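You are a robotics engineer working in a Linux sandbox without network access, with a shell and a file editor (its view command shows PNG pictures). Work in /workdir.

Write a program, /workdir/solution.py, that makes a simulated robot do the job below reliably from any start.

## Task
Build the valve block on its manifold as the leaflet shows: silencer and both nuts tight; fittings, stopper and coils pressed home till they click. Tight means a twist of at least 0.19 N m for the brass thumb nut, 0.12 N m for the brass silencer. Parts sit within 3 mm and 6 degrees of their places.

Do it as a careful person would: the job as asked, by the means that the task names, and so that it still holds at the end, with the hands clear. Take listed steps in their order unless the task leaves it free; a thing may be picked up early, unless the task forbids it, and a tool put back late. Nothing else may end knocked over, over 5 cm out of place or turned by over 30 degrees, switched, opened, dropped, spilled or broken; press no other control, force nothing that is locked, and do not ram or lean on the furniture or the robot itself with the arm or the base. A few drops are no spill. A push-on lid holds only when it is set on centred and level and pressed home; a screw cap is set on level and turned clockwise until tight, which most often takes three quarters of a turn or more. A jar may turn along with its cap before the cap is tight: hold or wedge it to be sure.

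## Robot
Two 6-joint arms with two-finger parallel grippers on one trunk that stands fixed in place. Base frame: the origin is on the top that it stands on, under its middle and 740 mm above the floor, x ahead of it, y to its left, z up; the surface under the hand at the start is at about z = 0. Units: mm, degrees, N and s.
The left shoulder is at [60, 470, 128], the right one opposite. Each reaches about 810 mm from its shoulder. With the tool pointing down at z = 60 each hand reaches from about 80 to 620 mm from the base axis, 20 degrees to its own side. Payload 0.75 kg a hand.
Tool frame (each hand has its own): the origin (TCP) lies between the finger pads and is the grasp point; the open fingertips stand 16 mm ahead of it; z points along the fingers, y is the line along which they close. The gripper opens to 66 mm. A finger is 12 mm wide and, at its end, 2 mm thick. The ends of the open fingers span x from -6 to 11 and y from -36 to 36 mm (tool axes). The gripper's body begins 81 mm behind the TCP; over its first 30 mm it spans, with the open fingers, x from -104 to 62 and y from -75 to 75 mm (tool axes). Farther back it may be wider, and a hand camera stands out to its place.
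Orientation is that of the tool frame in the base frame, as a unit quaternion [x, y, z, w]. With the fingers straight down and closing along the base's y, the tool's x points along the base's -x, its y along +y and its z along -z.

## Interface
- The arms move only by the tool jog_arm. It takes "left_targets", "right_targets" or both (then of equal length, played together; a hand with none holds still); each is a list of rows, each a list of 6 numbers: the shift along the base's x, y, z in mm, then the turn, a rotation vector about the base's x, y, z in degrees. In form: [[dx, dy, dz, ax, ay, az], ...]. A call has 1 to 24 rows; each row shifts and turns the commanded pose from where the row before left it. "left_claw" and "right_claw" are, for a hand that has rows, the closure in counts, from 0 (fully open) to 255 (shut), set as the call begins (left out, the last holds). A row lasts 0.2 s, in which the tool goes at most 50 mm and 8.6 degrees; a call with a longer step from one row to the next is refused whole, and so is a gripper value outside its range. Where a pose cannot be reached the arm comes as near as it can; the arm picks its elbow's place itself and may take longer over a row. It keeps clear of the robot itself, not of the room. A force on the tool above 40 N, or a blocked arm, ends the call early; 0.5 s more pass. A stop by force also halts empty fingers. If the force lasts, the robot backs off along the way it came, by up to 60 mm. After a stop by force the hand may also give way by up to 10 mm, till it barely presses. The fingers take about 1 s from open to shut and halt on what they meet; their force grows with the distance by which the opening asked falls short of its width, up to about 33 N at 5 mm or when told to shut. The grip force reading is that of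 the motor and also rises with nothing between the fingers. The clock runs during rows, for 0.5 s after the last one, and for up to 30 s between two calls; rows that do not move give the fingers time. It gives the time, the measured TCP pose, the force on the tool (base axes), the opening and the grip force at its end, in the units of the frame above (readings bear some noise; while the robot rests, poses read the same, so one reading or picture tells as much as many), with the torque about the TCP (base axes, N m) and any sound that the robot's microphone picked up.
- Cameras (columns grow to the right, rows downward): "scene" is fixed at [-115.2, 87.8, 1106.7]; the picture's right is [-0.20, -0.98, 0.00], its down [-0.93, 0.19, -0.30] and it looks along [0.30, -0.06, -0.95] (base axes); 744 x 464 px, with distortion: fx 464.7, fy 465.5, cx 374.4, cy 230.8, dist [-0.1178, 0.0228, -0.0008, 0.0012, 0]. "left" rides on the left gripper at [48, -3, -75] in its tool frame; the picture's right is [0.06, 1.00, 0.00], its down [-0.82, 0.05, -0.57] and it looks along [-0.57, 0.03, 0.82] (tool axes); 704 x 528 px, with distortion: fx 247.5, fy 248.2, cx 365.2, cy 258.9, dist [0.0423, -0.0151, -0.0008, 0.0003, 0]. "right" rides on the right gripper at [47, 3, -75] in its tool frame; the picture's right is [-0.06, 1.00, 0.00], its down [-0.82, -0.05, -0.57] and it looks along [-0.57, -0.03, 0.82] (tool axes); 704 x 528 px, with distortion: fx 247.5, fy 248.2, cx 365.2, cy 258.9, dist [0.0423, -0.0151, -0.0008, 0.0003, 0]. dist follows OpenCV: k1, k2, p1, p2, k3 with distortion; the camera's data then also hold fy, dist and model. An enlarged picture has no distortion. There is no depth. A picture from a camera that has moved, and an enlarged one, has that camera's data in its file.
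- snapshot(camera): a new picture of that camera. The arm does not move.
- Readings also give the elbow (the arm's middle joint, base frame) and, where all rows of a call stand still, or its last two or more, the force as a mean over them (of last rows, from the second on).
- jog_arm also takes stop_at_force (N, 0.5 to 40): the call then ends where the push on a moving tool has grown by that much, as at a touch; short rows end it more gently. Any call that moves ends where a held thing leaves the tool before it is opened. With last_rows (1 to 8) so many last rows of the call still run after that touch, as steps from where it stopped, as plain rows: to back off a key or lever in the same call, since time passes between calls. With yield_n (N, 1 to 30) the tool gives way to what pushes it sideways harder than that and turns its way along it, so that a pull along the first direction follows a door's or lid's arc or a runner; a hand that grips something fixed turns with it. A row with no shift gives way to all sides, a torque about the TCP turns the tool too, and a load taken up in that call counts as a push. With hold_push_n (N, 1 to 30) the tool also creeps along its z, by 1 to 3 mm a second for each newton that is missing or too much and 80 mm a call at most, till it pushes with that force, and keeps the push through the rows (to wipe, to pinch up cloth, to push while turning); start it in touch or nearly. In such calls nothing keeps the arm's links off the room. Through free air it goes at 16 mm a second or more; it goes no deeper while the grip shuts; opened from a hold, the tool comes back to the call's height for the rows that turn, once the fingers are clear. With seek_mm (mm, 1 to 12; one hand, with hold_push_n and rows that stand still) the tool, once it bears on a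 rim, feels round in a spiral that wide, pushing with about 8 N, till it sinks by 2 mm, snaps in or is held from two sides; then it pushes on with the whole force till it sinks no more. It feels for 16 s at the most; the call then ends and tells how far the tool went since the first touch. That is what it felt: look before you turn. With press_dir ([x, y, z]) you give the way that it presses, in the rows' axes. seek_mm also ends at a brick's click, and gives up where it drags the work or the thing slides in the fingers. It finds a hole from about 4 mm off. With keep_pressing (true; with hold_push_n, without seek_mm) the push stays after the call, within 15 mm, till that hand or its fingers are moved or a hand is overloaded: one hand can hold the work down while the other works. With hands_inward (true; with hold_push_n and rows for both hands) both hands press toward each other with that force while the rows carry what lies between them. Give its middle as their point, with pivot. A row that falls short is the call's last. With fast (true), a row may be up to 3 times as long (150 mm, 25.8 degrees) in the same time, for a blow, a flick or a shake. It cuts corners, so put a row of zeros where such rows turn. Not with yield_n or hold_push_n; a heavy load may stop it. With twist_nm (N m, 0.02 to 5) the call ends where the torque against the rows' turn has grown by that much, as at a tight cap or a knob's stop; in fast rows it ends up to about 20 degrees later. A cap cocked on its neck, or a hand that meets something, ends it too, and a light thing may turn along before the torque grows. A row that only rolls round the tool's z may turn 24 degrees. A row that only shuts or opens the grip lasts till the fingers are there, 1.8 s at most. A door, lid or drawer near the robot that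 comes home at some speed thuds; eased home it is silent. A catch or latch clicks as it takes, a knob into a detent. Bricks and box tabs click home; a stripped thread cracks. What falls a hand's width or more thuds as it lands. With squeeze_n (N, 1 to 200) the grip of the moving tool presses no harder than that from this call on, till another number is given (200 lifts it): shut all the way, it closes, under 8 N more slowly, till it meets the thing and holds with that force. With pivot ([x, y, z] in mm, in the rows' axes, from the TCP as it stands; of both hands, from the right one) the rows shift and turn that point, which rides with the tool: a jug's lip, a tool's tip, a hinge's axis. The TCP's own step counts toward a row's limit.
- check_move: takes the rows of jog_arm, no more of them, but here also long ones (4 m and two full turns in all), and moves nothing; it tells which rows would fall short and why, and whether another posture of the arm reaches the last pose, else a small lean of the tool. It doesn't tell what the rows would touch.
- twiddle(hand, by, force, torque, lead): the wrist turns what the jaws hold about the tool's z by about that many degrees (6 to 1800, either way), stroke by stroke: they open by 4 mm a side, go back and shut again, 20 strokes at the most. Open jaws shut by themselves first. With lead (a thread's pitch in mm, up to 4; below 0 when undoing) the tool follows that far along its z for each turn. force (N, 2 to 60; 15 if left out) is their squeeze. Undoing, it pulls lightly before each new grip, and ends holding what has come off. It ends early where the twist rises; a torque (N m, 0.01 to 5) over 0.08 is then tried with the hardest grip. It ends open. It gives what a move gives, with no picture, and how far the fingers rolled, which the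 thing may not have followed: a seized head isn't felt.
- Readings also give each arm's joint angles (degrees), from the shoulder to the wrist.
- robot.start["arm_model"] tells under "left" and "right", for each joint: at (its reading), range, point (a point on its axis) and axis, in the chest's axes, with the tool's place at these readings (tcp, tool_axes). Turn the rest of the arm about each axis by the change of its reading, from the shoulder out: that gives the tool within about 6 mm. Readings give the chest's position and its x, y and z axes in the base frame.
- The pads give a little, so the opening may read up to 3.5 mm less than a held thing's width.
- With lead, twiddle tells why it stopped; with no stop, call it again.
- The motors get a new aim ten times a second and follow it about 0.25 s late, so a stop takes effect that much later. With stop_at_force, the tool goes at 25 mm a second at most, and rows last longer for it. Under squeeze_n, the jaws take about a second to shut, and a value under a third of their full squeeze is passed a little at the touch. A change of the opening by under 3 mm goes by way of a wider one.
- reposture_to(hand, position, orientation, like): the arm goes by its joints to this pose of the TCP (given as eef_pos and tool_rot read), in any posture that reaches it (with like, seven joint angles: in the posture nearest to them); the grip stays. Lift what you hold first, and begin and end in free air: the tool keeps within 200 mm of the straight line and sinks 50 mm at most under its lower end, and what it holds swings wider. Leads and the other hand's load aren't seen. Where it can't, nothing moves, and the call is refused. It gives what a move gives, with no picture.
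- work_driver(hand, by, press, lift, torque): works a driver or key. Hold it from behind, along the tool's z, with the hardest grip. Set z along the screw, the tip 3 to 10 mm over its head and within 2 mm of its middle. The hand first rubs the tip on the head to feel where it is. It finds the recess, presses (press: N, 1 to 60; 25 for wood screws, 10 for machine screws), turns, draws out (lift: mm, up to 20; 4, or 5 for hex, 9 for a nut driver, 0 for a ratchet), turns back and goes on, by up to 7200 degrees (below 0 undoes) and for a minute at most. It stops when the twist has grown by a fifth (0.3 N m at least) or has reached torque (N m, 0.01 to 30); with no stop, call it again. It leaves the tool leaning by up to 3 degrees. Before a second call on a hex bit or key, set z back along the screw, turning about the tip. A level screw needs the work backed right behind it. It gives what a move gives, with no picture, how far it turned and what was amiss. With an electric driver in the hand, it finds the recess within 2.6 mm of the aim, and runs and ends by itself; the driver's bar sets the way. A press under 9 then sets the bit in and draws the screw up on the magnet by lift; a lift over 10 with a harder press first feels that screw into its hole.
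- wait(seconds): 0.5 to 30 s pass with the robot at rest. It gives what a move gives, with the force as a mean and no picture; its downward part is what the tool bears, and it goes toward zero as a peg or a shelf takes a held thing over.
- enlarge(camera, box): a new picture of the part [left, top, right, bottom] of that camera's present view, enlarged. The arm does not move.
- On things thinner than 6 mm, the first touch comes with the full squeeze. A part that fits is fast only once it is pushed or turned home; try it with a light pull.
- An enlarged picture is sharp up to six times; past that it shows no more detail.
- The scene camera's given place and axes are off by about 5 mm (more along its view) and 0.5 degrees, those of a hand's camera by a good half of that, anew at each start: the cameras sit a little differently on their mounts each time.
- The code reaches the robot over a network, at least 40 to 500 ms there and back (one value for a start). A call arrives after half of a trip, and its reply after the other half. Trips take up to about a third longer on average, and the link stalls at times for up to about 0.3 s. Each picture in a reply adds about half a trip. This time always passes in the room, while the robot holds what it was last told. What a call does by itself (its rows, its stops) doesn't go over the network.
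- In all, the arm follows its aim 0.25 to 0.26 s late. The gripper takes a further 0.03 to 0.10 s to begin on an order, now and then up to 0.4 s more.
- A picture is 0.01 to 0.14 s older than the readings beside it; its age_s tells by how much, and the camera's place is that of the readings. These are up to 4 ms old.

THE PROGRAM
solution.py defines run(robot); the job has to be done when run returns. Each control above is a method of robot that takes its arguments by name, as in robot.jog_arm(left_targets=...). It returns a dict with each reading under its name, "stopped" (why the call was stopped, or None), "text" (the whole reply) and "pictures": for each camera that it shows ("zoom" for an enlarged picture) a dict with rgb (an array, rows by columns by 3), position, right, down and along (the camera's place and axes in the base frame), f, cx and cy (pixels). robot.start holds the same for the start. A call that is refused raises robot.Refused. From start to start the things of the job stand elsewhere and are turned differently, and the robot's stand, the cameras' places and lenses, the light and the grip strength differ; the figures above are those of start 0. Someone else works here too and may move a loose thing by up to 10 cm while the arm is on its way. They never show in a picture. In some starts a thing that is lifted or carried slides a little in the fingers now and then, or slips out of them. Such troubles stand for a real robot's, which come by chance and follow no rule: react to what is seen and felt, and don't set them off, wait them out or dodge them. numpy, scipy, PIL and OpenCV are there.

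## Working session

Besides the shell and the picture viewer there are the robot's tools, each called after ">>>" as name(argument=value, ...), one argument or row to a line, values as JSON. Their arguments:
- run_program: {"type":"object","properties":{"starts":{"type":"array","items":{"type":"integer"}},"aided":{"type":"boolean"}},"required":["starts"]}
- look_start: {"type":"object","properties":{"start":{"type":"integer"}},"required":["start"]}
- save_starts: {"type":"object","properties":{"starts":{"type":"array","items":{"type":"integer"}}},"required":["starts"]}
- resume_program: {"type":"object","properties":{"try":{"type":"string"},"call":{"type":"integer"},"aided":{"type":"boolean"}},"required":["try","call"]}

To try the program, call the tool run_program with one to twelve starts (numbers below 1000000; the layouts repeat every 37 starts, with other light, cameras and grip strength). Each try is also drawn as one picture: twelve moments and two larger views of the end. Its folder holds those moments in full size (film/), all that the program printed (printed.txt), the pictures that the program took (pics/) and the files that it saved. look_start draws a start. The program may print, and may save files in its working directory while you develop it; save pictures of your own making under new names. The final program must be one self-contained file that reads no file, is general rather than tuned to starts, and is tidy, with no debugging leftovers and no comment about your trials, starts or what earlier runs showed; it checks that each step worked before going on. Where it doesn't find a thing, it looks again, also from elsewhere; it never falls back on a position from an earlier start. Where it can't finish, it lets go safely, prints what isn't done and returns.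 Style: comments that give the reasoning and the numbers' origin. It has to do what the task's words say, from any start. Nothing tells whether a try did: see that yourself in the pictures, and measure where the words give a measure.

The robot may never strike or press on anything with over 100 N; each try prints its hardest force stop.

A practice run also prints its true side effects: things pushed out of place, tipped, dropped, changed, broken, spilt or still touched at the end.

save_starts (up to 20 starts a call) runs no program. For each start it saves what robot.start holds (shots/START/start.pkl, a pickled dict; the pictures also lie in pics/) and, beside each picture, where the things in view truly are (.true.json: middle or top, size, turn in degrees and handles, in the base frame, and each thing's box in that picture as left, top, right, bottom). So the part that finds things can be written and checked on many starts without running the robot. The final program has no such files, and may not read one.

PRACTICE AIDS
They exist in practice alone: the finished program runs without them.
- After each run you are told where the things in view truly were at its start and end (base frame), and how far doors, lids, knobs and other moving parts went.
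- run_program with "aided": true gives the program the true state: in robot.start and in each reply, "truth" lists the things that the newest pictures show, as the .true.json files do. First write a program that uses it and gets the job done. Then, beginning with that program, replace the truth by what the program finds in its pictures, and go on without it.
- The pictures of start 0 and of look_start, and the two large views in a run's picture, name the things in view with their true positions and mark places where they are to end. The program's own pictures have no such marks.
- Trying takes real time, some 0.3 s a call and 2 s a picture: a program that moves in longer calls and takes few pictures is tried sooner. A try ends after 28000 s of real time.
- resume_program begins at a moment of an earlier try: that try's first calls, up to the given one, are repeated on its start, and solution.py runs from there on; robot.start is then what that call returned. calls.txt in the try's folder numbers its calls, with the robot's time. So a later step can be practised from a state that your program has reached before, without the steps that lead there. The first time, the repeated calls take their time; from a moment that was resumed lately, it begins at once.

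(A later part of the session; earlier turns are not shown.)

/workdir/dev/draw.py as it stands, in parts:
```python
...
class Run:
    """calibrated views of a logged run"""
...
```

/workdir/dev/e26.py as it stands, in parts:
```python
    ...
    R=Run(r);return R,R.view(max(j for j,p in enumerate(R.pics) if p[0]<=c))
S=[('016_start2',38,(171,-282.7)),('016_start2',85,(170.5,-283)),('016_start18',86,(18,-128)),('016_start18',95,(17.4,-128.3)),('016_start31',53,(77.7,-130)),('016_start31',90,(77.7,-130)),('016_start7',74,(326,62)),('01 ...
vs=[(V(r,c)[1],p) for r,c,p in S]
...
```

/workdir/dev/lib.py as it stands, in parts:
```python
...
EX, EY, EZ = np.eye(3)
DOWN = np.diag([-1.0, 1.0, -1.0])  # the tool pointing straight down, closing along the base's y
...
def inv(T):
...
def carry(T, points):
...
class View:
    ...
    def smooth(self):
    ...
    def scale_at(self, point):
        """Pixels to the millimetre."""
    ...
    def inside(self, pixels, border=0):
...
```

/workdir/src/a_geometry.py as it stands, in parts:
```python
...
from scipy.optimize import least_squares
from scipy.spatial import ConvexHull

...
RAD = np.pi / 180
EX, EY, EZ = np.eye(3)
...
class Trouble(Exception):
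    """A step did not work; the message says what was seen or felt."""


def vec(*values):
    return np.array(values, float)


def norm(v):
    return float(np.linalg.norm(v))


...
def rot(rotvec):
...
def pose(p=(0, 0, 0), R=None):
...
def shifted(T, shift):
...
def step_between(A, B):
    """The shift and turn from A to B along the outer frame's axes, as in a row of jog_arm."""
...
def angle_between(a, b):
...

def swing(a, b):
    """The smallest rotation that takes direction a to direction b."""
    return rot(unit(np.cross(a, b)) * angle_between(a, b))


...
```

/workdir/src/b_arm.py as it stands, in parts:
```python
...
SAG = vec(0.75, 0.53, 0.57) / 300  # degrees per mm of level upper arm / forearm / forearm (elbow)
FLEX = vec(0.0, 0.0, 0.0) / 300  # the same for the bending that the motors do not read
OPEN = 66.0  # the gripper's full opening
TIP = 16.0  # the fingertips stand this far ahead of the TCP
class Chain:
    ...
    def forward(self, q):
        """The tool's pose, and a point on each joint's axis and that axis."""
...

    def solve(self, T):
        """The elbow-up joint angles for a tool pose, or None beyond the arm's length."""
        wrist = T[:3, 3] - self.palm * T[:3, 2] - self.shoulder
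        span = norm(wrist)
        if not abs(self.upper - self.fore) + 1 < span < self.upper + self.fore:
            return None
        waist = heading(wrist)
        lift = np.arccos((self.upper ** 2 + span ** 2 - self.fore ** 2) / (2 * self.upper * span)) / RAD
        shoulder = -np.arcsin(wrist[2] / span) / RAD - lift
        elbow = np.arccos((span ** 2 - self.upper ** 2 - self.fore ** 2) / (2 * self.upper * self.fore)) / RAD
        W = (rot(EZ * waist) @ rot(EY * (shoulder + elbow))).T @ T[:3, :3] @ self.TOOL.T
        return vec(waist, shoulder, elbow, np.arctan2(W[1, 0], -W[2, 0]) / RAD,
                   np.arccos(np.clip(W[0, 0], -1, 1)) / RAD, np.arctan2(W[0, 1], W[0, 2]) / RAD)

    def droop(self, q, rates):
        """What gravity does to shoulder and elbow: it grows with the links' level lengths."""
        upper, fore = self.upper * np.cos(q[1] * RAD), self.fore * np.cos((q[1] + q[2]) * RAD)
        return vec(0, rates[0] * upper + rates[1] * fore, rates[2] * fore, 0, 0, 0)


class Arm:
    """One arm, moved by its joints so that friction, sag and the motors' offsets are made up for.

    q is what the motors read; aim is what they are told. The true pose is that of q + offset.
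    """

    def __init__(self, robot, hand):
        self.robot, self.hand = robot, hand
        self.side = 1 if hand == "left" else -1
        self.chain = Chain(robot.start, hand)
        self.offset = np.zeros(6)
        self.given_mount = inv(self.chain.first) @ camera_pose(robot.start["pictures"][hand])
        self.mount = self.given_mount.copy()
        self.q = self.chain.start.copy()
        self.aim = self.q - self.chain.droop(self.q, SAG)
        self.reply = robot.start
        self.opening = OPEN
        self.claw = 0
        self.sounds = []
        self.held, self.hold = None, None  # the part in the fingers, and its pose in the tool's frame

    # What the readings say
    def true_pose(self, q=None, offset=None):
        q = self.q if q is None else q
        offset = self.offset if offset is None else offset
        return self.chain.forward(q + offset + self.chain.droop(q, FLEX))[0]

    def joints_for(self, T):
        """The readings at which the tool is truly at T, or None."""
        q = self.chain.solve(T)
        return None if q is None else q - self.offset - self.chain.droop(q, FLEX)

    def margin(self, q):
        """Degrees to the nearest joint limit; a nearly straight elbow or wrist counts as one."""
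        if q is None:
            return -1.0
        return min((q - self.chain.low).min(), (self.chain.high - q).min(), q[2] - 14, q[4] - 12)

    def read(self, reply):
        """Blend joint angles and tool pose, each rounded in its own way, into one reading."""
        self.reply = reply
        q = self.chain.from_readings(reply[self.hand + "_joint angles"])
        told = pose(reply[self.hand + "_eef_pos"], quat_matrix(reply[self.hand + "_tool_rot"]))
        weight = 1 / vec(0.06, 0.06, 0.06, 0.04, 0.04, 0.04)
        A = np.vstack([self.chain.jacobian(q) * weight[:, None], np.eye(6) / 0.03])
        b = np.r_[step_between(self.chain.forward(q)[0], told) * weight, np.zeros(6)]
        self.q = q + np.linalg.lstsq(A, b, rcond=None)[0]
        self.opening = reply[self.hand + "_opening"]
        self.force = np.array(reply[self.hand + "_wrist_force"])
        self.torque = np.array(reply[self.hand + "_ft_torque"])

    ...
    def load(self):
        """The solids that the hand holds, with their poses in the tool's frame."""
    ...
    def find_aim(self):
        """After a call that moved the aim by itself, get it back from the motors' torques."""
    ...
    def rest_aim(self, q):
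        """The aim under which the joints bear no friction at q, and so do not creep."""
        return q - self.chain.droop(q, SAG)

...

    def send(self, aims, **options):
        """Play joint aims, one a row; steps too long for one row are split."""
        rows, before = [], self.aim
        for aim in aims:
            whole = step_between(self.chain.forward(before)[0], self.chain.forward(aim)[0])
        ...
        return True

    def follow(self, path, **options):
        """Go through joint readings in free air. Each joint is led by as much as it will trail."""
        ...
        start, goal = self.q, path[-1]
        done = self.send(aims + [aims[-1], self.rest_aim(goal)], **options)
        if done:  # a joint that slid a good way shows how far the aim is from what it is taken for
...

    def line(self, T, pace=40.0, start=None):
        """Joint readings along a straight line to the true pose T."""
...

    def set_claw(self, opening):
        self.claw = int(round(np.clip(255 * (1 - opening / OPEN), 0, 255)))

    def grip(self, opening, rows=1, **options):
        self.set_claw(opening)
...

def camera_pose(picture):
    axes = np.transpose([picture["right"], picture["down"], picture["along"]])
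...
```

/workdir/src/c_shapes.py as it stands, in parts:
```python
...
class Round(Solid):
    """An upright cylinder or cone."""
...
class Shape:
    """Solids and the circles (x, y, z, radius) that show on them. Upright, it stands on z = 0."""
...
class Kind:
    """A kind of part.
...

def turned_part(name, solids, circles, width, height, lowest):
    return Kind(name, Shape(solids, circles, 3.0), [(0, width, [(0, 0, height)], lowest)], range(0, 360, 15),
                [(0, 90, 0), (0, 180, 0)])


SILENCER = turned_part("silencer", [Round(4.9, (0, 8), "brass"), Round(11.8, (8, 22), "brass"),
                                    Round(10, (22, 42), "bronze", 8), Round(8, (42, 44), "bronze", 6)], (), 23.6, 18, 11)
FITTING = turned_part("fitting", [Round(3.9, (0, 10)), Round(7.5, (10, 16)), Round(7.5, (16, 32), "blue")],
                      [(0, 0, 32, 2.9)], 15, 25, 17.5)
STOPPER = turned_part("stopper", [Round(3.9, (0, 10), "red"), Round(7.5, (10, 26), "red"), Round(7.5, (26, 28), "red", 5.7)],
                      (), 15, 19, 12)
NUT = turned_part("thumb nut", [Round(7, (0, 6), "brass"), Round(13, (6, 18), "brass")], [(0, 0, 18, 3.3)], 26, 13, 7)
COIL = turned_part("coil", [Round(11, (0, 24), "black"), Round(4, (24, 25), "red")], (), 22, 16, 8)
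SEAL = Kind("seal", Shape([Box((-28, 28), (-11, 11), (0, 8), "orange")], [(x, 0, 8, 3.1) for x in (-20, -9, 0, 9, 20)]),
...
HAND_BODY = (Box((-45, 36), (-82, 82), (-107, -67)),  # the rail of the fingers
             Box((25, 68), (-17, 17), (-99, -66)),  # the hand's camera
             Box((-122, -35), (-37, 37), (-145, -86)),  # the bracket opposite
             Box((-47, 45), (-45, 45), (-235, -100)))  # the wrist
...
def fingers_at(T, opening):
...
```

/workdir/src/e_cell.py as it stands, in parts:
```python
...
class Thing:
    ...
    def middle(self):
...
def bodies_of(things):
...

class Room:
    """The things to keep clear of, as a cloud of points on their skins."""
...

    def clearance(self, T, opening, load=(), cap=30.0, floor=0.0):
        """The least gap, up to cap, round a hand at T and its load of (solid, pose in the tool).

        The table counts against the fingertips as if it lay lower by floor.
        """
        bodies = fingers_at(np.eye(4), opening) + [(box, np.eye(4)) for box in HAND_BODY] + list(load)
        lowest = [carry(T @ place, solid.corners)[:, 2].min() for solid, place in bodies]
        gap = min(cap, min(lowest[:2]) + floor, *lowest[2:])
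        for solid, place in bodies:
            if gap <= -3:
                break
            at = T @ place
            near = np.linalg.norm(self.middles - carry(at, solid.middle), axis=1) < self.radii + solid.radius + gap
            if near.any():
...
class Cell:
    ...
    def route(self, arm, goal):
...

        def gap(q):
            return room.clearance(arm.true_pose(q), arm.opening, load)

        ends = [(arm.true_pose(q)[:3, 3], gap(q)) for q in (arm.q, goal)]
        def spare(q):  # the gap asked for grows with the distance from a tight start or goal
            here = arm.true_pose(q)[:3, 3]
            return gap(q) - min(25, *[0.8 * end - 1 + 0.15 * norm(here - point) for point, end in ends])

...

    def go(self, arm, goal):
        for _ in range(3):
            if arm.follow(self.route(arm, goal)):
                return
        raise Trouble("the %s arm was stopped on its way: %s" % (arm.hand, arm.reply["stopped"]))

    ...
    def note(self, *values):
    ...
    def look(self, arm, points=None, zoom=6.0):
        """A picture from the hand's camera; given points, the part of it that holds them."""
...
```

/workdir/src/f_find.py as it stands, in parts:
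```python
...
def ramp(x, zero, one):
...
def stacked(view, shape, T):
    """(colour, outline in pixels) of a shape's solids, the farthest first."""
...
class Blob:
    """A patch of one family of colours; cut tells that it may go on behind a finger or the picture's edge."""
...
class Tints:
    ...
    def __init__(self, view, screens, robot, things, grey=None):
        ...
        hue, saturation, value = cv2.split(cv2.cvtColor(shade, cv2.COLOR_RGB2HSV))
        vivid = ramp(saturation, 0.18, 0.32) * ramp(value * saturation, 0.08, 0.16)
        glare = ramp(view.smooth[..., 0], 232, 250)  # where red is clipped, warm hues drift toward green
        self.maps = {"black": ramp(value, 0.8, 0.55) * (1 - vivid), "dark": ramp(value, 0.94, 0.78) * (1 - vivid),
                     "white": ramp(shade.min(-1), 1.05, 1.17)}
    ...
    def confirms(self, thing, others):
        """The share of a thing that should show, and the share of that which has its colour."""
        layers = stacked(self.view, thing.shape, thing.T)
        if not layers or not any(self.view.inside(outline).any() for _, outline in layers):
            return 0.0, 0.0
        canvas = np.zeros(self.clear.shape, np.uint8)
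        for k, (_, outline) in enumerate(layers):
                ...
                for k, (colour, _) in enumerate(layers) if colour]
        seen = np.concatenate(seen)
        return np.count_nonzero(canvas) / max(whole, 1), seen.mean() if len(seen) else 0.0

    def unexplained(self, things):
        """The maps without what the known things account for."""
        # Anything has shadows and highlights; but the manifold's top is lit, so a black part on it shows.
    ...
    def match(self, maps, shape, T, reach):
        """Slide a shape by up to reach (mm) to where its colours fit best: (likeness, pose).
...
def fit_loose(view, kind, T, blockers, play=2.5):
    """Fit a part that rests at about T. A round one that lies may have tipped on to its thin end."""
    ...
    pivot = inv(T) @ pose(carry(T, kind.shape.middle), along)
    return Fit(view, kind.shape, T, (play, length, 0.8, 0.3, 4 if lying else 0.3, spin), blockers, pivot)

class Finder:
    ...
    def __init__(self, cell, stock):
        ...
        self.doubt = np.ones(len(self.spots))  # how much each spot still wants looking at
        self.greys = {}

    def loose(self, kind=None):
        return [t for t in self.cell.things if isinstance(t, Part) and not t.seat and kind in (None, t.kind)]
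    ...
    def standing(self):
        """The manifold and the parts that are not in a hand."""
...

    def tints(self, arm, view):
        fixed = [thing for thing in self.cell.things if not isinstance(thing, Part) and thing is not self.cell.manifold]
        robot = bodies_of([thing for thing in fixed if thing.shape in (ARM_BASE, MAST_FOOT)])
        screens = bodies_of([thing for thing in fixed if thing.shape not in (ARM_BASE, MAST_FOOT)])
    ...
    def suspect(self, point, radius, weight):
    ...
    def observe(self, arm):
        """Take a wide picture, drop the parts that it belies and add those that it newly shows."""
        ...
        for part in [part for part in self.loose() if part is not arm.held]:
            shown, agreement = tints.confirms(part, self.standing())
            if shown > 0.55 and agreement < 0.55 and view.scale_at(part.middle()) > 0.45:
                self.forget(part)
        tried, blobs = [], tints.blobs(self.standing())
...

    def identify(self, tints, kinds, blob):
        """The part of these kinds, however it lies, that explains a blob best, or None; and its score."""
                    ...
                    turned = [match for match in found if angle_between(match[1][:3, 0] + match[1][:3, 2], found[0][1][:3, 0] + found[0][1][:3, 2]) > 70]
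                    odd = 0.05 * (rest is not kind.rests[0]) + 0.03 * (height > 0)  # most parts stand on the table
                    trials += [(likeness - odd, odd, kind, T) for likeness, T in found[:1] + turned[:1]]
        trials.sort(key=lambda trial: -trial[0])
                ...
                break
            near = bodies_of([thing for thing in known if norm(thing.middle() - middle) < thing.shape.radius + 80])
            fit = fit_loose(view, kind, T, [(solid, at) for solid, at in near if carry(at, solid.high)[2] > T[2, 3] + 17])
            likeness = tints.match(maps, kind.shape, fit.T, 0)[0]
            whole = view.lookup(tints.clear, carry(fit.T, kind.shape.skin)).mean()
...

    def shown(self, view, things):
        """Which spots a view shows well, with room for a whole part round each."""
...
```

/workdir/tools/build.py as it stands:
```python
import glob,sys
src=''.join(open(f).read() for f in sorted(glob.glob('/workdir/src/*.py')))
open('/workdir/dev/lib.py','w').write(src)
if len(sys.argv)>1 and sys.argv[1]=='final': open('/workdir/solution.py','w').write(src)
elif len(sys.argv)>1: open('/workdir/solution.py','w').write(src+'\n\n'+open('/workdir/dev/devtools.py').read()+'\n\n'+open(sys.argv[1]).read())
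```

```bash
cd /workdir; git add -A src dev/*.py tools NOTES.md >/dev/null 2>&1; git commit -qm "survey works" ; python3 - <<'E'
import pickle
L=pickle.load(open('/workdir/runs/014_start0/log.pkl','rb'))
print({repr(r.get('heard')) for n,k,r in L})
L=pickle.load(open('/workdir/runs/015_start111/log.pkl','rb'))
print({repr(r.get('heard')) for n,k,r in L},{r.get('stopped') for n,k,r in L})
import sys;sys.path.insert(0,'/workdir/dev')
from draw import *
R=Run('016_start1');a=R.A['left'];print(a.chain.low,a.chain.high,a.chain.upper,a.chain.fore,a.chain.palm)
E
python3 - <<'E'
import re
p='/workdir/src/b_arm.py';s=open(p).read()
s=s.replace("FLEX = vec(0.0, 0.0, 0.0) / 300  # the same for the bending that the motors do not read\n","")
a=s.index("    def solve(self, T):");b=s.index("class Arm:")
s=s[:a]+'''    def solve(self, T):
        """The elbow-up joint angles for a tool pose or an array of them; NaN beyond the arm's length."""
        upper, fore = self.upper, self.fore
        wrist = T[..., :3, 3] - self.palm * T[..., :3, 2] - self.shoulder
        span = np.linalg.norm(wrist, axis=-1)
        span = np.where((abs(upper - fore) + 1 < span) & (span < upper + fore), span, np.nan)
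        waist = np.arctan2(wrist[..., 1], wrist[..., 0])
        shoulder = -np.arcsin(wrist[..., 2] / span) - np.arccos((upper ** 2 + span ** 2 - fore ** 2) / (2 * upper * span))
        elbow = np.arccos((span ** 2 - upper ** 2 - fore ** 2) / (2 * upper * fore))
        cw, sw, cp, sp = np.cos(waist), np.sin(waist), np.cos(shoulder + elbow), np.sin(shoulder + elbow)
        forearm = np.stack([cw * cp, sw * cp, -sp, -sw, cw, 0 * sp, cw * sp, sw * sp, cp], -1)
        W = forearm.reshape(*span.shape, 3, 3) @ T[..., :3, :3] @ self.TOOL.T  # what the wrist must turn
        return np.stack([waist, shoulder, elbow, np.arctan2(W[..., 1, 0], -W[..., 2, 0]),
                         np.arccos(np.clip(W[..., 0, 0], -1, 1)), np.arctan2(W[..., 0, 1], W[..., 0, 2])], -1) / RAD

    def droop(self, q):
        """What gravity does to shoulder and elbow: it grows with the links' level lengths."""
        upper, fore = self.upper * np.cos(q[1] * RAD), self.fore * np.cos((q[1] + q[2]) * RAD)
        return vec(0, SAG[0] * upper + SAG[1] * fore, SAG[2] * fore, 0, 0, 0)


'''+s[b:]
s=s.replace("self.chain.droop(self.q, SAG)","self.chain.droop(self.q)").replace("self.chain.droop(q, SAG)","self.chain.droop(q)")
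s=s.replace("        return self.chain.forward(q + offset + self.chain.droop(q, FLEX))[0]","        return self.chain.forward(q + offset)[0]")
a=s.index("    def joints_for(self, T):");b=s.index("    def read(self, reply):")
s=s[:a]+'''    def joints_for(self, T):
        """The readings at which the tool is truly at T."""
        return self.chain.solve(T) - self.offset

    def margin(self, q):
        """Degrees to the nearest joint limit; a nearly straight elbow or wrist counts as one."""
        low = np.maximum(self.chain.low, (-360, -360, 14, -360, 12, -360))
        return np.nan_to_num(np.minimum(q - low, self.chain.high - q).min(-1), nan=-1.0)

'''+s[b:]
s=s.replace('''        self.opening = reply[self.hand + "_opening"]
''','''        self.opening = reply[self.hand + "_opening"]
        self.sounds += reply.get("heard", "")
''')
s=s.replace("self.sounds = []",'self.sounds = ""')
s=s.replace('''        self.held, self.hold = None, None  # the part in the fingers, and its pose in the tool's frame
''','''        self.held, self.hold, self.width = None, None, None  # the part in the fingers, its pose in the tool, its width
''')
a=s.index("    def send(self, aims");b=s.index("    def follow(self, path")
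s=s[:a]+'''    def play(self, rows):
        """One call of jog_arm; tells whether it ran to its end."""
        self.read(self.robot.jog_arm(**{self.hand + "_targets": [[round(float(v), 3) for v in row] for row in rows],
                                        self.hand + "_claw": self.claw}))
        done = not self.reply["stopped"] and "out of reach" not in self.reply["text"]
        if not done:
            self.why = self.reply["stopped"] or "the pose is out of its reach"
            self.read(self.robot.wait(seconds=1.0))  # time for emptied fingers to shut
            self.find_aim()
        if self.held and self.opening < 4:
            raise Dropped("the %s slipped out of the fingers" % self.held.name)
        return done

    def send(self, aims):
        """Play joint aims, one a row; steps too long for one row are split."""
        rows = []
        for aim in aims:
            whole = step_between(self.chain.forward(self.aim)[0], self.chain.forward(aim)[0])
            count = int(max(norm(whole[:3]) / 44, norm(whole[3:]) / 7.8)) + 1  # limits: 50 mm, 8.6 deg
            stops = [self.chain.forward(self.aim + (aim - self.aim) * k / count)[0] for k in range(count + 1)]
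            rows += [step_between(a, b) for a, b in zip(stops, stops[1:])]
            self.aim = aim
        return all(self.play(part) for part in np.array_split(np.array(rows), -(-len(rows) // 24)))

    def roll(self, by):
        """Turn the last joint alone, which may go 24 degrees a row. Gives the twist that it then exerts."""
        count, axis = int(abs(by) / 23) + 1, self.chain.forward(self.aim)[0][:3, 2]
        self.aim = self.aim + vec(0, 0, 0, 0, 0, by)
        if not self.play([np.r_[0, 0, 0, axis * by / count]] * count + [np.zeros(6)]):
            raise Trouble("the %s wrist was stopped: %s" % (self.hand, self.why))
        return -self.torque @ axis

    def allows(self, goal):
        """Whether the controller, which keeps the arm off the robot's body, lets it take these readings."""
        stops = [self.chain.forward(q)[0] for q in np.linspace(self.aim, self.rest_aim(goal), 13)]
        rows = [step_between(a, b).round(3).tolist() for a, b in zip(stops, stops[1:])]
        return "last pose" not in self.robot.check_move(**{self.hand + "_targets": rows})["text"]

'''+s[b:]
s=s.replace("def follow(self, path, **options):","def follow(self, path):").replace("self.rest_aim(goal)], **options)","self.rest_aim(goal)])")
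a=s.index("    def line(self, T");b=s.index("    def set_claw(self")
s=s[:a]+'''    def line(self, T, pace):
        """Move straight to the true pose T, by pace mm a row."""
        start = self.true_pose()
        whole = step_between(start, T)
        count = int(max(norm(whole[:3]) / pace, norm(whole[3:]) / 7)) + 1
        path = [self.joints_for(pose(start[:3, 3] + whole[:3] * k / count, rot(whole[3:] * k / count) @ start[:3, :3]))
                for k in range(1, count + 1)]
        if np.isnan(path).any():
            raise Trouble("a straight move leaves the %s arm's reach" % self.hand)
        if not self.follow(path):
            raise Trouble("the %s arm was stopped: %s" % (self.hand, self.why))

    def rise(self, height):
        """Go straight up by so much, or as far as the arm reaches."""
        for lift in np.arange(height, 4, -5.0):
            if self.margin(self.joints_for(shifted(self.true_pose(), EZ * lift))) > -0.99:
                return self.line(shifted(self.true_pose(), EZ * lift), 12)

'''+s[b:]
a=s.index("    def grip(self, opening");b=s.index("def camera_pose")
s=s[:a]+'''    def grip(self, opening):
        self.set_claw(opening)
        self.send([self.aim])


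'''+s[b:]
s=s.replace("        self.claw = 0\n",'        self.claw = 0\n        self.why = ""  # the reason for the last stop\n')
open(p,'w').write(s)

p='/workdir/src/a_geometry.py';s=open(p).read()
s=s.replace('''    """A step did not work; the message says what was seen or felt."""
''','''    """A step did not work; the message says what was seen or felt."""


class Dropped(Trouble):
    """The fingers have shut on nothing."""


class Changed(Trouble):
    """Things are not where the plan took them to be."""
''')
s=s.replace("from scipy.spatial import ConvexHull","from scipy.spatial import ConvexHull, cKDTree")
s=s.replace('''def swing(a, b):''','''def tilt_of(T):
    return angle_between(T[:3, 2], EZ)


def swing(a, b):''')
open(p,'w').write(s)
E
```

```text
{"'pop'", "'snap'", 'None'}
{'None'} {None, 'stopped in row 6 (left hand): the held thing left the tool; the commanded pose is now the measured one'}
[-175.01 -182.77   -9.23 -174.97 -105.03 -175.04] [174.99  -8.77 166.77 175.03 125.97 174.96] 305.938850099166 299.92233994819395 199.7352748014231bash: git: command not found
```

```bash
cd /workdir; mkdir -p bak; python3 - <<'E'
p='/workdir/src/e_cell.py';s=open(p).read()
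s=s.replace('''    def clearance(self, T, opening, load=(), cap=30.0, floor=0.0):
        """The least gap, up to cap, round a hand at T and its load of (solid, pose in the tool).

        The table counts against the fingertips as if it lay lower by floor.
        """
        bodies = fingers_at(np.eye(4), opening) + [(box, np.eye(4)) for box in HAND_BODY] + list(load)
        lowest = [carry(T @ place, solid.corners)[:, 2].min() for solid, place in bodies]
        gap = min(cap, min(lowest[:2]) + floor, *lowest[2:])
        for solid, place in bodies:
            if gap <= -3:
                break
            at = T @ place
''','''    def clearance(self, T, opening, load=(), cap=30.0, floor=0.0):
        """The least gap, up to cap, round a hand at T and its load of (solid, pose in the tool).

        Fingers and load are measured against a table of the height floor.
        """
        low = fingers_at(T, opening) + [(solid, T @ place) for solid, place in load]
        high = [(box, T) for box in HAND_BODY]
        gap = min(cap, lowest_of(low) - floor, lowest_of(high))
        for solid, at in low + high:
''')
s=s.replace('''class Room:''','''def lowest_of(bodies):
    return min(carry(T, solid.corners)[:, 2].min() for solid, T in bodies)


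class Room:''')
s=s.replace('''        def gap(q):
            return room.clearance(arm.true_pose(q), arm.opening, load)
''','''        def gap(q):  # a part that has been moved may stand anywhere, and the tallest is 46 mm high
            return room.clearance(arm.true_pose(q), arm.opening, load, floor=35.0)
''')
s=s.replace("min(25, *[0.8 * end - 1 + 0.15 * norm(here - point) for point, end in ends])","min(25, *[min(0.8 * end, end) - 1 + 0.15 * norm(here - point) for point, end in ends])")
s=s.replace('''        raise Trouble("the %s arm was stopped on its way: %s" % (arm.hand, arm.reply["stopped"]))''','''        raise Trouble("the %s arm was stopped on its way: %s" % (arm.hand, arm.why))''')
s=s.replace('''    def go(self, arm, goal):
        for _ in range(3):''','''    def go(self, arm, goal):
        if np.isnan(goal).any():
            raise Trouble("the %s arm is too short" % arm.hand)
        for _ in range(2):''')
open(p,'w').write(s)

p='/workdir/src/c_shapes.py';s=open(p).read()
s=s.replace('''def turned_part(name, solids, circles, width, height, lowest):
    return Kind(name, Shape(solids, circles, 3.0), [(0, width, [(0, 0, height)], lowest)], range(0, 360, 15),
                [(0, 90, 0), (0, 180, 0)])
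''','''def turned_part(name, solids, circles, width, height, lowest, lying=90):
    return Kind(name, Shape(solids, circles, 3.0), [(0, width, [(0, 0, height)], lowest)], range(0, 360, 15),
                [(0, lying, 0), (0, 180, 0)])
''')
s=s.replace('(), 23.6, 18, 11)','(), 23.6, 17, 11, 100)')
s=s.replace('[(0, 0, 32, 2.9)], 15, 25, 17.5)','[(0, 0, 32, 2.9)], 15, 23, 17)')
s=s.replace('(), 15, 19, 12)','(), 15, 18, 11.5)')
s=s.replace('[Round(11, (0, 24), "black"), Round(4, (24, 25), "red")], (), 22, 16, 8)','[Round(11, (0, 23.7), "black"), Round(4, (23.7, 25.3), "red")], (), 22, 12, 4)')
open(p,'w').write(s)

p='/workdir/src/f_find.py';s=open(p).read()
s=s.replace('''        vivid = ramp(saturation, 0.18, 0.32) * ramp(value * saturation, 0.08, 0.16)
        glare = ramp(view.smooth[..., 0], 232, 250)  # where red is clipped, warm hues drift toward green
''','''        glare = ramp(view.smooth[..., 0], 232, 250)  # where red is clipped, warm colours pale and drift toward green
        vivid = ramp(saturation + 0.08 * glare, 0.18, 0.32) * ramp(value * saturation, 0.08, 0.16)
        self.plain = (ramp(saturation, 0.16, 0.1) * ramp(value, 0.6, 0.8) * ramp(value, 1.2, 1.08)).astype(np.float32)
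''')
s=s.replace('''        """The share of a thing that should show, and the share of that which has its colour."""
        layers = stacked(self.view, thing.shape, thing.T)
        if not layers or not any(self.view.inside(outline).any() for _, outline in layers):
            return 0.0, 0.0
''','''        """The share of a thing that should show, and of that the shares in its colour and in the table's."""
        layers = stacked(self.view, thing.shape, thing.T)
        if not layers or not any(self.view.inside(outline).any() for _, outline in layers):
            return 0.0, 0.0, 0.0
''')
s=s.replace('''        seen = np.concatenate(seen)
        return np.count_nonzero(canvas) / max(whole, 1), seen.mean() if len(seen) else 0.0
''','''        seen = np.concatenate(seen)
        if not len(seen):
            return 0.0, 0.0, 0.0
        return np.count_nonzero(canvas) / max(whole, 1), seen.mean(), self.plain[canvas > 0].mean()
''')
s=s.replace("(play, length, 0.8, 0.3, 4 if lying else 0.3, spin)","(play, length, 1.5, 0.3, 4 if lying else 0.3, spin)")
s=s.replace("        self.greys = {}\n","        self.greys = {}\n        self.fallen = set()  # the kinds of which one has been dropped\n")
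s=s.replace('''    def tints(self, arm, view):
''','''    def tints(self, arm, view):
        view.blockers = view.blockers + [(solid, arm.true_pose() @ at) for solid, at in arm.load()]
''')
s=s.replace('''            shown, agreement = tints.confirms(part, self.standing())
            if shown > 0.55 and agreement < 0.55 and view.scale_at(part.middle()) > 0.45:
''','''            shown, agreement, bare = tints.confirms(part, self.standing())
            if shown > 0.55 and agreement < 0.55 and bare > 0.3 and view.scale_at(part.middle()) > 0.45:
''')
s=s.replace('''                    odd = 0.05 * (rest is not kind.rests[0]) + 0.03 * (height > 0)  # most parts stand on the table
''','''                    odd = self.oddness(kind, rest) + 0.03 * (height > 0)
''')
s=s.replace('''    def identify(self, tints, kinds, blob):''','''    def oddness(self, kind, rest):
        """How much more proof a rest needs: parts stand upright, unless they are slim or have fallen."""
        if rest is kind.rests[0]:
            return 0.0
        return 0.04 if kind in self.fallen or kind in (SILENCER, FITTING, STOPPER) and rest is kind.rests[1] else 0.14

    def around(self, point, above):
        """The solids near a point that reach over a height, and so may hide what lies there."""
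        near = bodies_of([thing for thing in self.standing() if norm(thing.middle() - point) < thing.shape.radius + 80])
        return [(solid, T) for solid, T in near if carry(T, solid.corners)[:, 2].max() > above]

    def identify(self, tints, kinds, blob):''')
s=s.replace('''            near = bodies_of([thing for thing in known if norm(thing.middle() - middle) < thing.shape.radius + 80])
            fit = fit_loose(view, kind, T, [(solid, at) for solid, at in near if carry(at, solid.high)[2] > T[2, 3] + 17])
''','''            fit = fit_loose(view, kind, T, self.around(middle, carry(T, kind.shape.corners)[:, 2].min() + 17))
''')
s=s.replace('''    def shown(self, view, things):''','''    def pinpoint(self, arm, part):
        """From close by, measure where a loose part is. If it does not fit its place, find it anew."""
        self.observe(arm)
        if part not in self.cell.things:
            raise Changed("the %s is gone from its place" % part.name)
        view = self.cell.look(arm, around(part.middle(), part.shape.radius + 22))
        self.cell.things.remove(part)
        fit = fit_loose(view, part.kind, part.T, self.around(part.middle(), carry(part.T, part.shape.corners)[:, 2].min() + 17))
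        part.T, tints = fit.T, self.tints(arm, view)
        likeness = tints.match(tints.unexplained(self.standing()), part.shape, fit.T, 0)[0]
        self.cell.note("pinpoint", part.name, fit.support, likeness, fit.T, fit.change if fit.count else None)
        if fit.support < 0.75 or likeness < 0.6:
            found, score = self.identify(tints, [part.kind], Blob(part.shape.colours, around(part.middle(), 10), False))
            if found and score > likeness + fit.support + 0.05:
                part.T = found.T
            elif likeness + fit.support < 1.0:
                self.suspect(part.middle(), 130, 2.0)
                raise Changed("no %s is to be made out at its place" % part.name)
        self.cell.things.append(part)

    def shown(self, view, things):''')
s=s.replace("self.around(","self.solids_near(").replace("def around(self, point, above)","def solids_near(self, point, above)")
open(p,'w').write(s)
E
cat > src/g_plan.py <<'E'


# ----------------------------------------------------------------------------------------------
# Choosing a hand and a grasp. Costs are in points; ten of them are about 25 degrees of lean.
# ----------------------------------------------------------------------------------------------

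HOVER = 45.0  # the hand stops and looks this far over a grasp: the tallest part then passes under it


class Grasp:
    """The tool's pose G in a part's frame, and the part's width between the fingers."""

    def __init__(self, G, width, cost=0.0):
        self.G, self.width, self.cost = G, width, cost
        self.lean = angle_between(G[:3, 2], -EZ)


@functools.cache
def grasps_of(kind):
    """The grasps of a kind. Those that lean past 55 degrees serve only for a part that has tumbled."""
    found, leans = [], sorted({*range(-55, 60, 5), *range(-165, 181, 15)})
    for closing, width, spots, lowest in kind.grips:
        for spot, lean, flip in itertools.product(spots, leans, (0,) if len(kind.turns) > 1 else (0, 180)):
            R = rot(EZ * closing) @ rot(EY * lean) @ rot(EZ * flip) @ DOWN
            # The tips go up to 7 mm past the spot; their corners, 6 mm aside, stay above lowest.
            room = (spot[2] - lowest - 6 * abs(np.sin(lean * RAD))) / max(np.cos(lean * RAD), 0.3)
            deepest = float(np.clip(room, 1.0, 7.0)) if abs(lean) < 58 else 6.0
            for past in sorted({deepest, min(deepest, 3.0)}):
                cost = 0.12 * norm(spot[:2]) + 0.6 * (deepest - past) + 3 * (width > 50)
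                found.append(Grasp(pose(spot - R[:, 2] * (TIP - past), R), width, cost))
    return found


def stances(kind, T):
    """The poses that are the same as T, for a part that looks alike when turned."""
    return T @ np.array([pose(R=rot(EZ * turn)) for turn in kind.turns])


class Hold:
    """One way for an arm to have a grasp on a part at the pose T, with room for the given opening."""

    def __init__(self, arm, grasp, T, opening, cost):
        self.arm, self.grasp, self.T, self.opening, self.cost = arm, grasp, T, opening, cost
        self.tool = T @ grasp.G


class Holds:
    """All ways to have a part at a pose, by arm and grasp. The hand must also reach a place higher by rise.

    bound is what each costs at least, from the joints alone. The room round the hand takes longer
    to work out, so that is left until best is asked.
    """

    def __init__(self, planner, kind, T, room, rise=HOVER, slacks=(8, 5, 3), grasps=None, arms=None):
        self.room, self.rise, self.slacks, self.known = room, rise, slacks, {}
        self.grasps, self.arms = grasps or grasps_of(kind), arms or planner.cell.arms
        self.poses = stances(kind, T)
        tools = self.poses[None] @ np.array([grasp.G for grasp in self.grasps])[:, None]
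        lean = np.arccos(np.clip(-tools[..., 2, 2], -1, 1)) / RAD
        tips = tools[..., 2, 3] + TIP * tools[..., 2, 2] - 6 * abs(tools[..., 2, 0])
        fit = (lean < 58) & (abs(tools[..., 2, 1]) < 0.13) & (tips > min(T[2, 3], 0) + 0.4)
        tools, lean = tools[fit], lean[fit]
        self.costs = np.full((len(self.arms), *fit.shape), np.inf)
        for costs, arm in zip(self.costs, self.arms):
            low = arm.joints_for(tools)
            margin = np.minimum(arm.margin(low), arm.margin(arm.joints_for(pose(EZ * rise) @ tools)))
            # With the camera on the high side it looks straight down and hardly sees what is below a part.
            cost = lean * np.where(tools[:, 2, 0] > 0, 0.3, 0.15) + (lean / 25) ** 2 + 25 / np.maximum(margin, 1) + abs(low[:, 5]) / 90
            for failed in planner.failed[arm]:
                cost += 10 * (np.linalg.norm((tools - failed) * (2, 2, 2, 0.03), axis=(1, 2)) < 1.4)  # 25 degrees or 45 mm
            costs[fit] = np.where(margin > 3, cost, np.inf)
        self.costs += vec(*[grasp.cost / 2 for grasp in self.grasps])[:, None]
        self.bound = self.costs.min(-1)

    def best(self, index):
        """The cheapest hold for a flat index into bound, or None."""
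        if index not in self.known:
            row, column = divmod(index, len(self.grasps))
            arm, grasp, costs, best = self.arms[row], self.grasps[column], self.costs[row, column], None
            openings = [min(grasp.width + 2 * slack, OPEN) for slack in self.slacks]
            for stance in np.argsort(costs):
                if costs[stance] >= (best.cost if best else np.inf):
                    break
                tool = self.poses[stance] @ grasp.G
                gaps = [self.room.clearance(tool, opening, cap=7.0, floor=-20.0) for opening in openings]
                tight = [(7 - gap) ** 2 / 2.5 + 1.5 * k if gap > 1.5 else np.inf for k, gap in enumerate(gaps)]
                cost = costs[stance] + min(tight)
                if cost < (best.cost if best else np.inf) and self.allowed(arm, tool):
                    best = Hold(arm, grasp, self.poses[stance], openings[np.argmin(tight)], cost)
            self.known[index] = best
        return self.known[index]

    def allowed(self, arm, tool):
        """Near the arm's base or the mast, the controller has the last word."""
        if norm((tool[:3, 3] - arm.chain.shoulder)[:2]) > 245 and norm(tool[:2, 3]) > 175:
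            return True
        return all(arm.allows(arm.joints_for(shifted(tool, EZ * rise))) for rise in (0, self.rise))


def best_pair(first, second, limit=np.inf):
    """The arm and grasp that suit two places best: (cost, hold, hold), or (inf, None, None)."""
    bound, best = (first.bound + second.bound).ravel(), (np.inf, None, None)
    for index in np.argsort(bound):
        if bound[index] >= min(limit, best[0]):
            break
        there = second.best(index)
        here = there and first.best(index)
        if here and here.cost + there.cost < min(limit, best[0]):
            best = (here.cost + there.cost, here, there)
    return best


class Move:
    """Take a part by one hold and let it go by another: in its seat, or else on the table."""

    def __init__(self, cost, part=None, take=None, leave=None, home=False):
        self.cost, self.part, self.take, self.leave, self.home = cost, part, take, leave, home


class Planner:
    def __init__(self, cell):
        self.cell = cell
        self.failed = {arm: [] for arm in cell.arms}  # tool poses that came to nothing: others are tried first

    def at_seat(self, seat, room, **choice):
        """Holds at a seat. A leaning hand feels its way in less well, so lean costs more here."""
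        holds = Holds(self, seat.kind, self.cell.manifold.T @ seat.T, room, seat.entry + 25, (3,), **choice)
        holds.costs += vec(*[0.5 * grasp.lean + (grasp.lean / 20) ** 2 for grasp in holds.grasps])[:, None]
        holds.bound = holds.costs.min(-1)
        return holds

    def spots(self, part, room, rests):
        """(cost, pose) of free places for a part on the table, in the middle where both arms reach."""
        kind, points, found = part.kind, np.vstack(room.clouds), []
        things = cKDTree(points[points[:, 2] < 150, :2])
        outline = kind.shape.skin[::max(1, len(kind.shape.skin) // 80)]
        for rest in rests:
            upright = abs(rest[2, 2]) > 0.9
            yaws = [0] if kind.round and upright else range(0, 180 if upright else 360, 30)
            for x, y, yaw in itertools.product(range(110, 481, 30), range(-240, 241, 30), yaws):
                T = pose((x, y, 0), rot(EZ * yaw)) @ rest
                gap = things.query(carry(T, outline)[:, :2])[0].min()
                if gap > 18 and np.hypot(x, y) > 175 and np.hypot(x - 60, abs(y) - 470) > 250:
                    found.append((max(0, 45 - gap) ** 2 / 100 + norm(T[:3, 3] - self.cell.manifold.middle()) / 100, T))
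        return [found[k] for k in np.random.default_rng(0).permutation(len(found))[:900]]

    def plan(self, parts, seat):
        """The best next move toward filling a seat with one of these parts."""
        ways, best = [], Move(np.inf)
        for part in parts:
            room = self.cell.room([part])
            ways.append((part, room, Holds(self, part.kind, part.T, room), self.at_seat(seat, room)))
            cost, take, leave = best_pair(*ways[-1][2:], best.cost)
            best = Move(cost, part, take, leave, True) if take else best
        # Setting a part down to take it anew costs time, and a slim one may topple.
        detour = 28 if seat.kind in (SILENCER, FITTING, STOPPER) else 16
        for part, room, start, end in sorted(ways, key=lambda way: way[2].bound.min()):
            if start.bound.min() + end.bound.min() + detour + 4 < best.cost:
                best = self.by_table(part, room, start, end, detour, best)
        return best if best.part else self.make_way(parts)

    def by_table(self, part, room, start, end, detour, best):
        """The best move to a spot from which the seat is easier, if it beats the move best.

        Where no spot leads to the seat, as for a part on its head, any that stands it more upright will do.
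        """
        options = []
        for cost, T in self.spots(part, room, part.kind.rests if tilt_of(part.T) > 30 else part.kind.rests[:1]):
            there, hopeless = Holds(self, part.kind, T, room), 200 + tilt_of(T) / 2
            bound = (start.bound + there.bound).min() + min((there.bound + end.bound).min(), hopeless)
            options.append((detour + cost + bound, detour + cost, there, hopeless))
        for bound, cost, there, hopeless in sorted(options, key=lambda option: option[0])[:150]:
            if bound >= best.cost:
                break
            first, take, leave = best_pair(start, there, best.cost - cost)
            if take:
                cost += first + min(best_pair(there, end, best.cost - cost - first)[0], hopeless)
                best = Move(cost, part, take, leave) if cost < best.cost else best
        return best

    def make_way(self, parts):
        """No hand gets at any of these parts: a move that takes a neighbour away."""
        def distance(point):
            return min(norm(point - part.middle()) for part in parts)

        others = [thing for thing in self.cell.things if isinstance(thing, Part) and thing.kind.grips and not thing.seat]
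        for other in sorted(others, key=lambda thing: distance(thing.middle()) - thing.shape.radius):
            if other not in parts and distance(other.middle()) < other.shape.radius + 110:
                room = self.cell.room([other])
                start = Holds(self, other.kind, other.T, room)
                for _, T in sorted(self.spots(other, room, other.kind.rests[:2]), key=lambda spot: spot[0] + tilt_of(spot[1])):
                    if distance(T[:3, 3]) > other.shape.radius + 120:
                        cost, take, leave = best_pair(start, Holds(self, other.kind, T, room), 60)
                        if take:
                            return Move(cost, other, take, leave)
        raise Trouble("no hand can get at the %s" % parts[0].name)

    def as_held(self, arm):
        """Narrows a choice of holds to the grasp that an arm has."""
        return {"arms": [arm], "grasps": [Grasp(inv(arm.hold), arm.width)]}

    def spot_for(self, arm, near):
        """A hold by which to set down what an arm has, however it has it, not far from a point."""
        part, room, options = arm.held, self.cell.room([arm.held]), []
        for cost, T in self.spots(part, room, part.kind.rests):
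            holds = Holds(self, part.kind, T, room, **self.as_held(arm))
            options.append((cost + holds.bound.min() + tilt_of(T) / 3 + norm(T[:3, 3] - near) / 30, holds))
        for _, holds in sorted(options, key=lambda option: option[0]):
            if holds.best(0):
                return holds.best(0)
        raise Trouble("there is no place to set down the %s" % part.name)
E
```

```text
(no output)
```

```bash
cd /workdir; wc -l src/*; tail -5 src/g_plan.py; grep -n "def pinpoint\|def solids_near\|def oddness\|self.plain" src/f_find.py; grep -n "def play\|def roll\|def allows\|def rise" src/b_arm.py; python3 --version; python3 tools/build.py && cd dev && python3 -c "import lib"
```

```text
  116 src/a_geometry.py
  245 src/b_arm.py
  209 src/c_shapes.py
  246 src/d_vision.py
  267 src/e_cell.py
  370 src/f_find.py
  211 src/g_plan.py
 1664 total
            options.append((cost + holds.bound.min() + tilt_of(T) / 3 + norm(T[:3, 3] - near) / 30, holds))
        for _, holds in sorted(options, key=lambda option: option[0]):
            if holds.best(0):
                return holds.best(0)
        raise Trouble("there is no place to set down the %s" % part.name)
69:        self.plain = (ramp(saturation, 0.16, 0.1) * ramp(value, 0.6, 0.8) * ramp(value, 1.2, 1.08)).astype(np.float32)
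108:        return np.count_nonzero(canvas) / max(whole, 1), seen.mean(), self.plain[canvas > 0].mean()
269:    def oddness(self, kind, rest):
275:    def solids_near(self, point, above):
316:    def pinpoint(self, arm, part):
160:    def play(self, rows):
184:    def roll(self, by):
192:    def allows(self, goal):
229:    def rise(self, height):
Python 3.13.15
```

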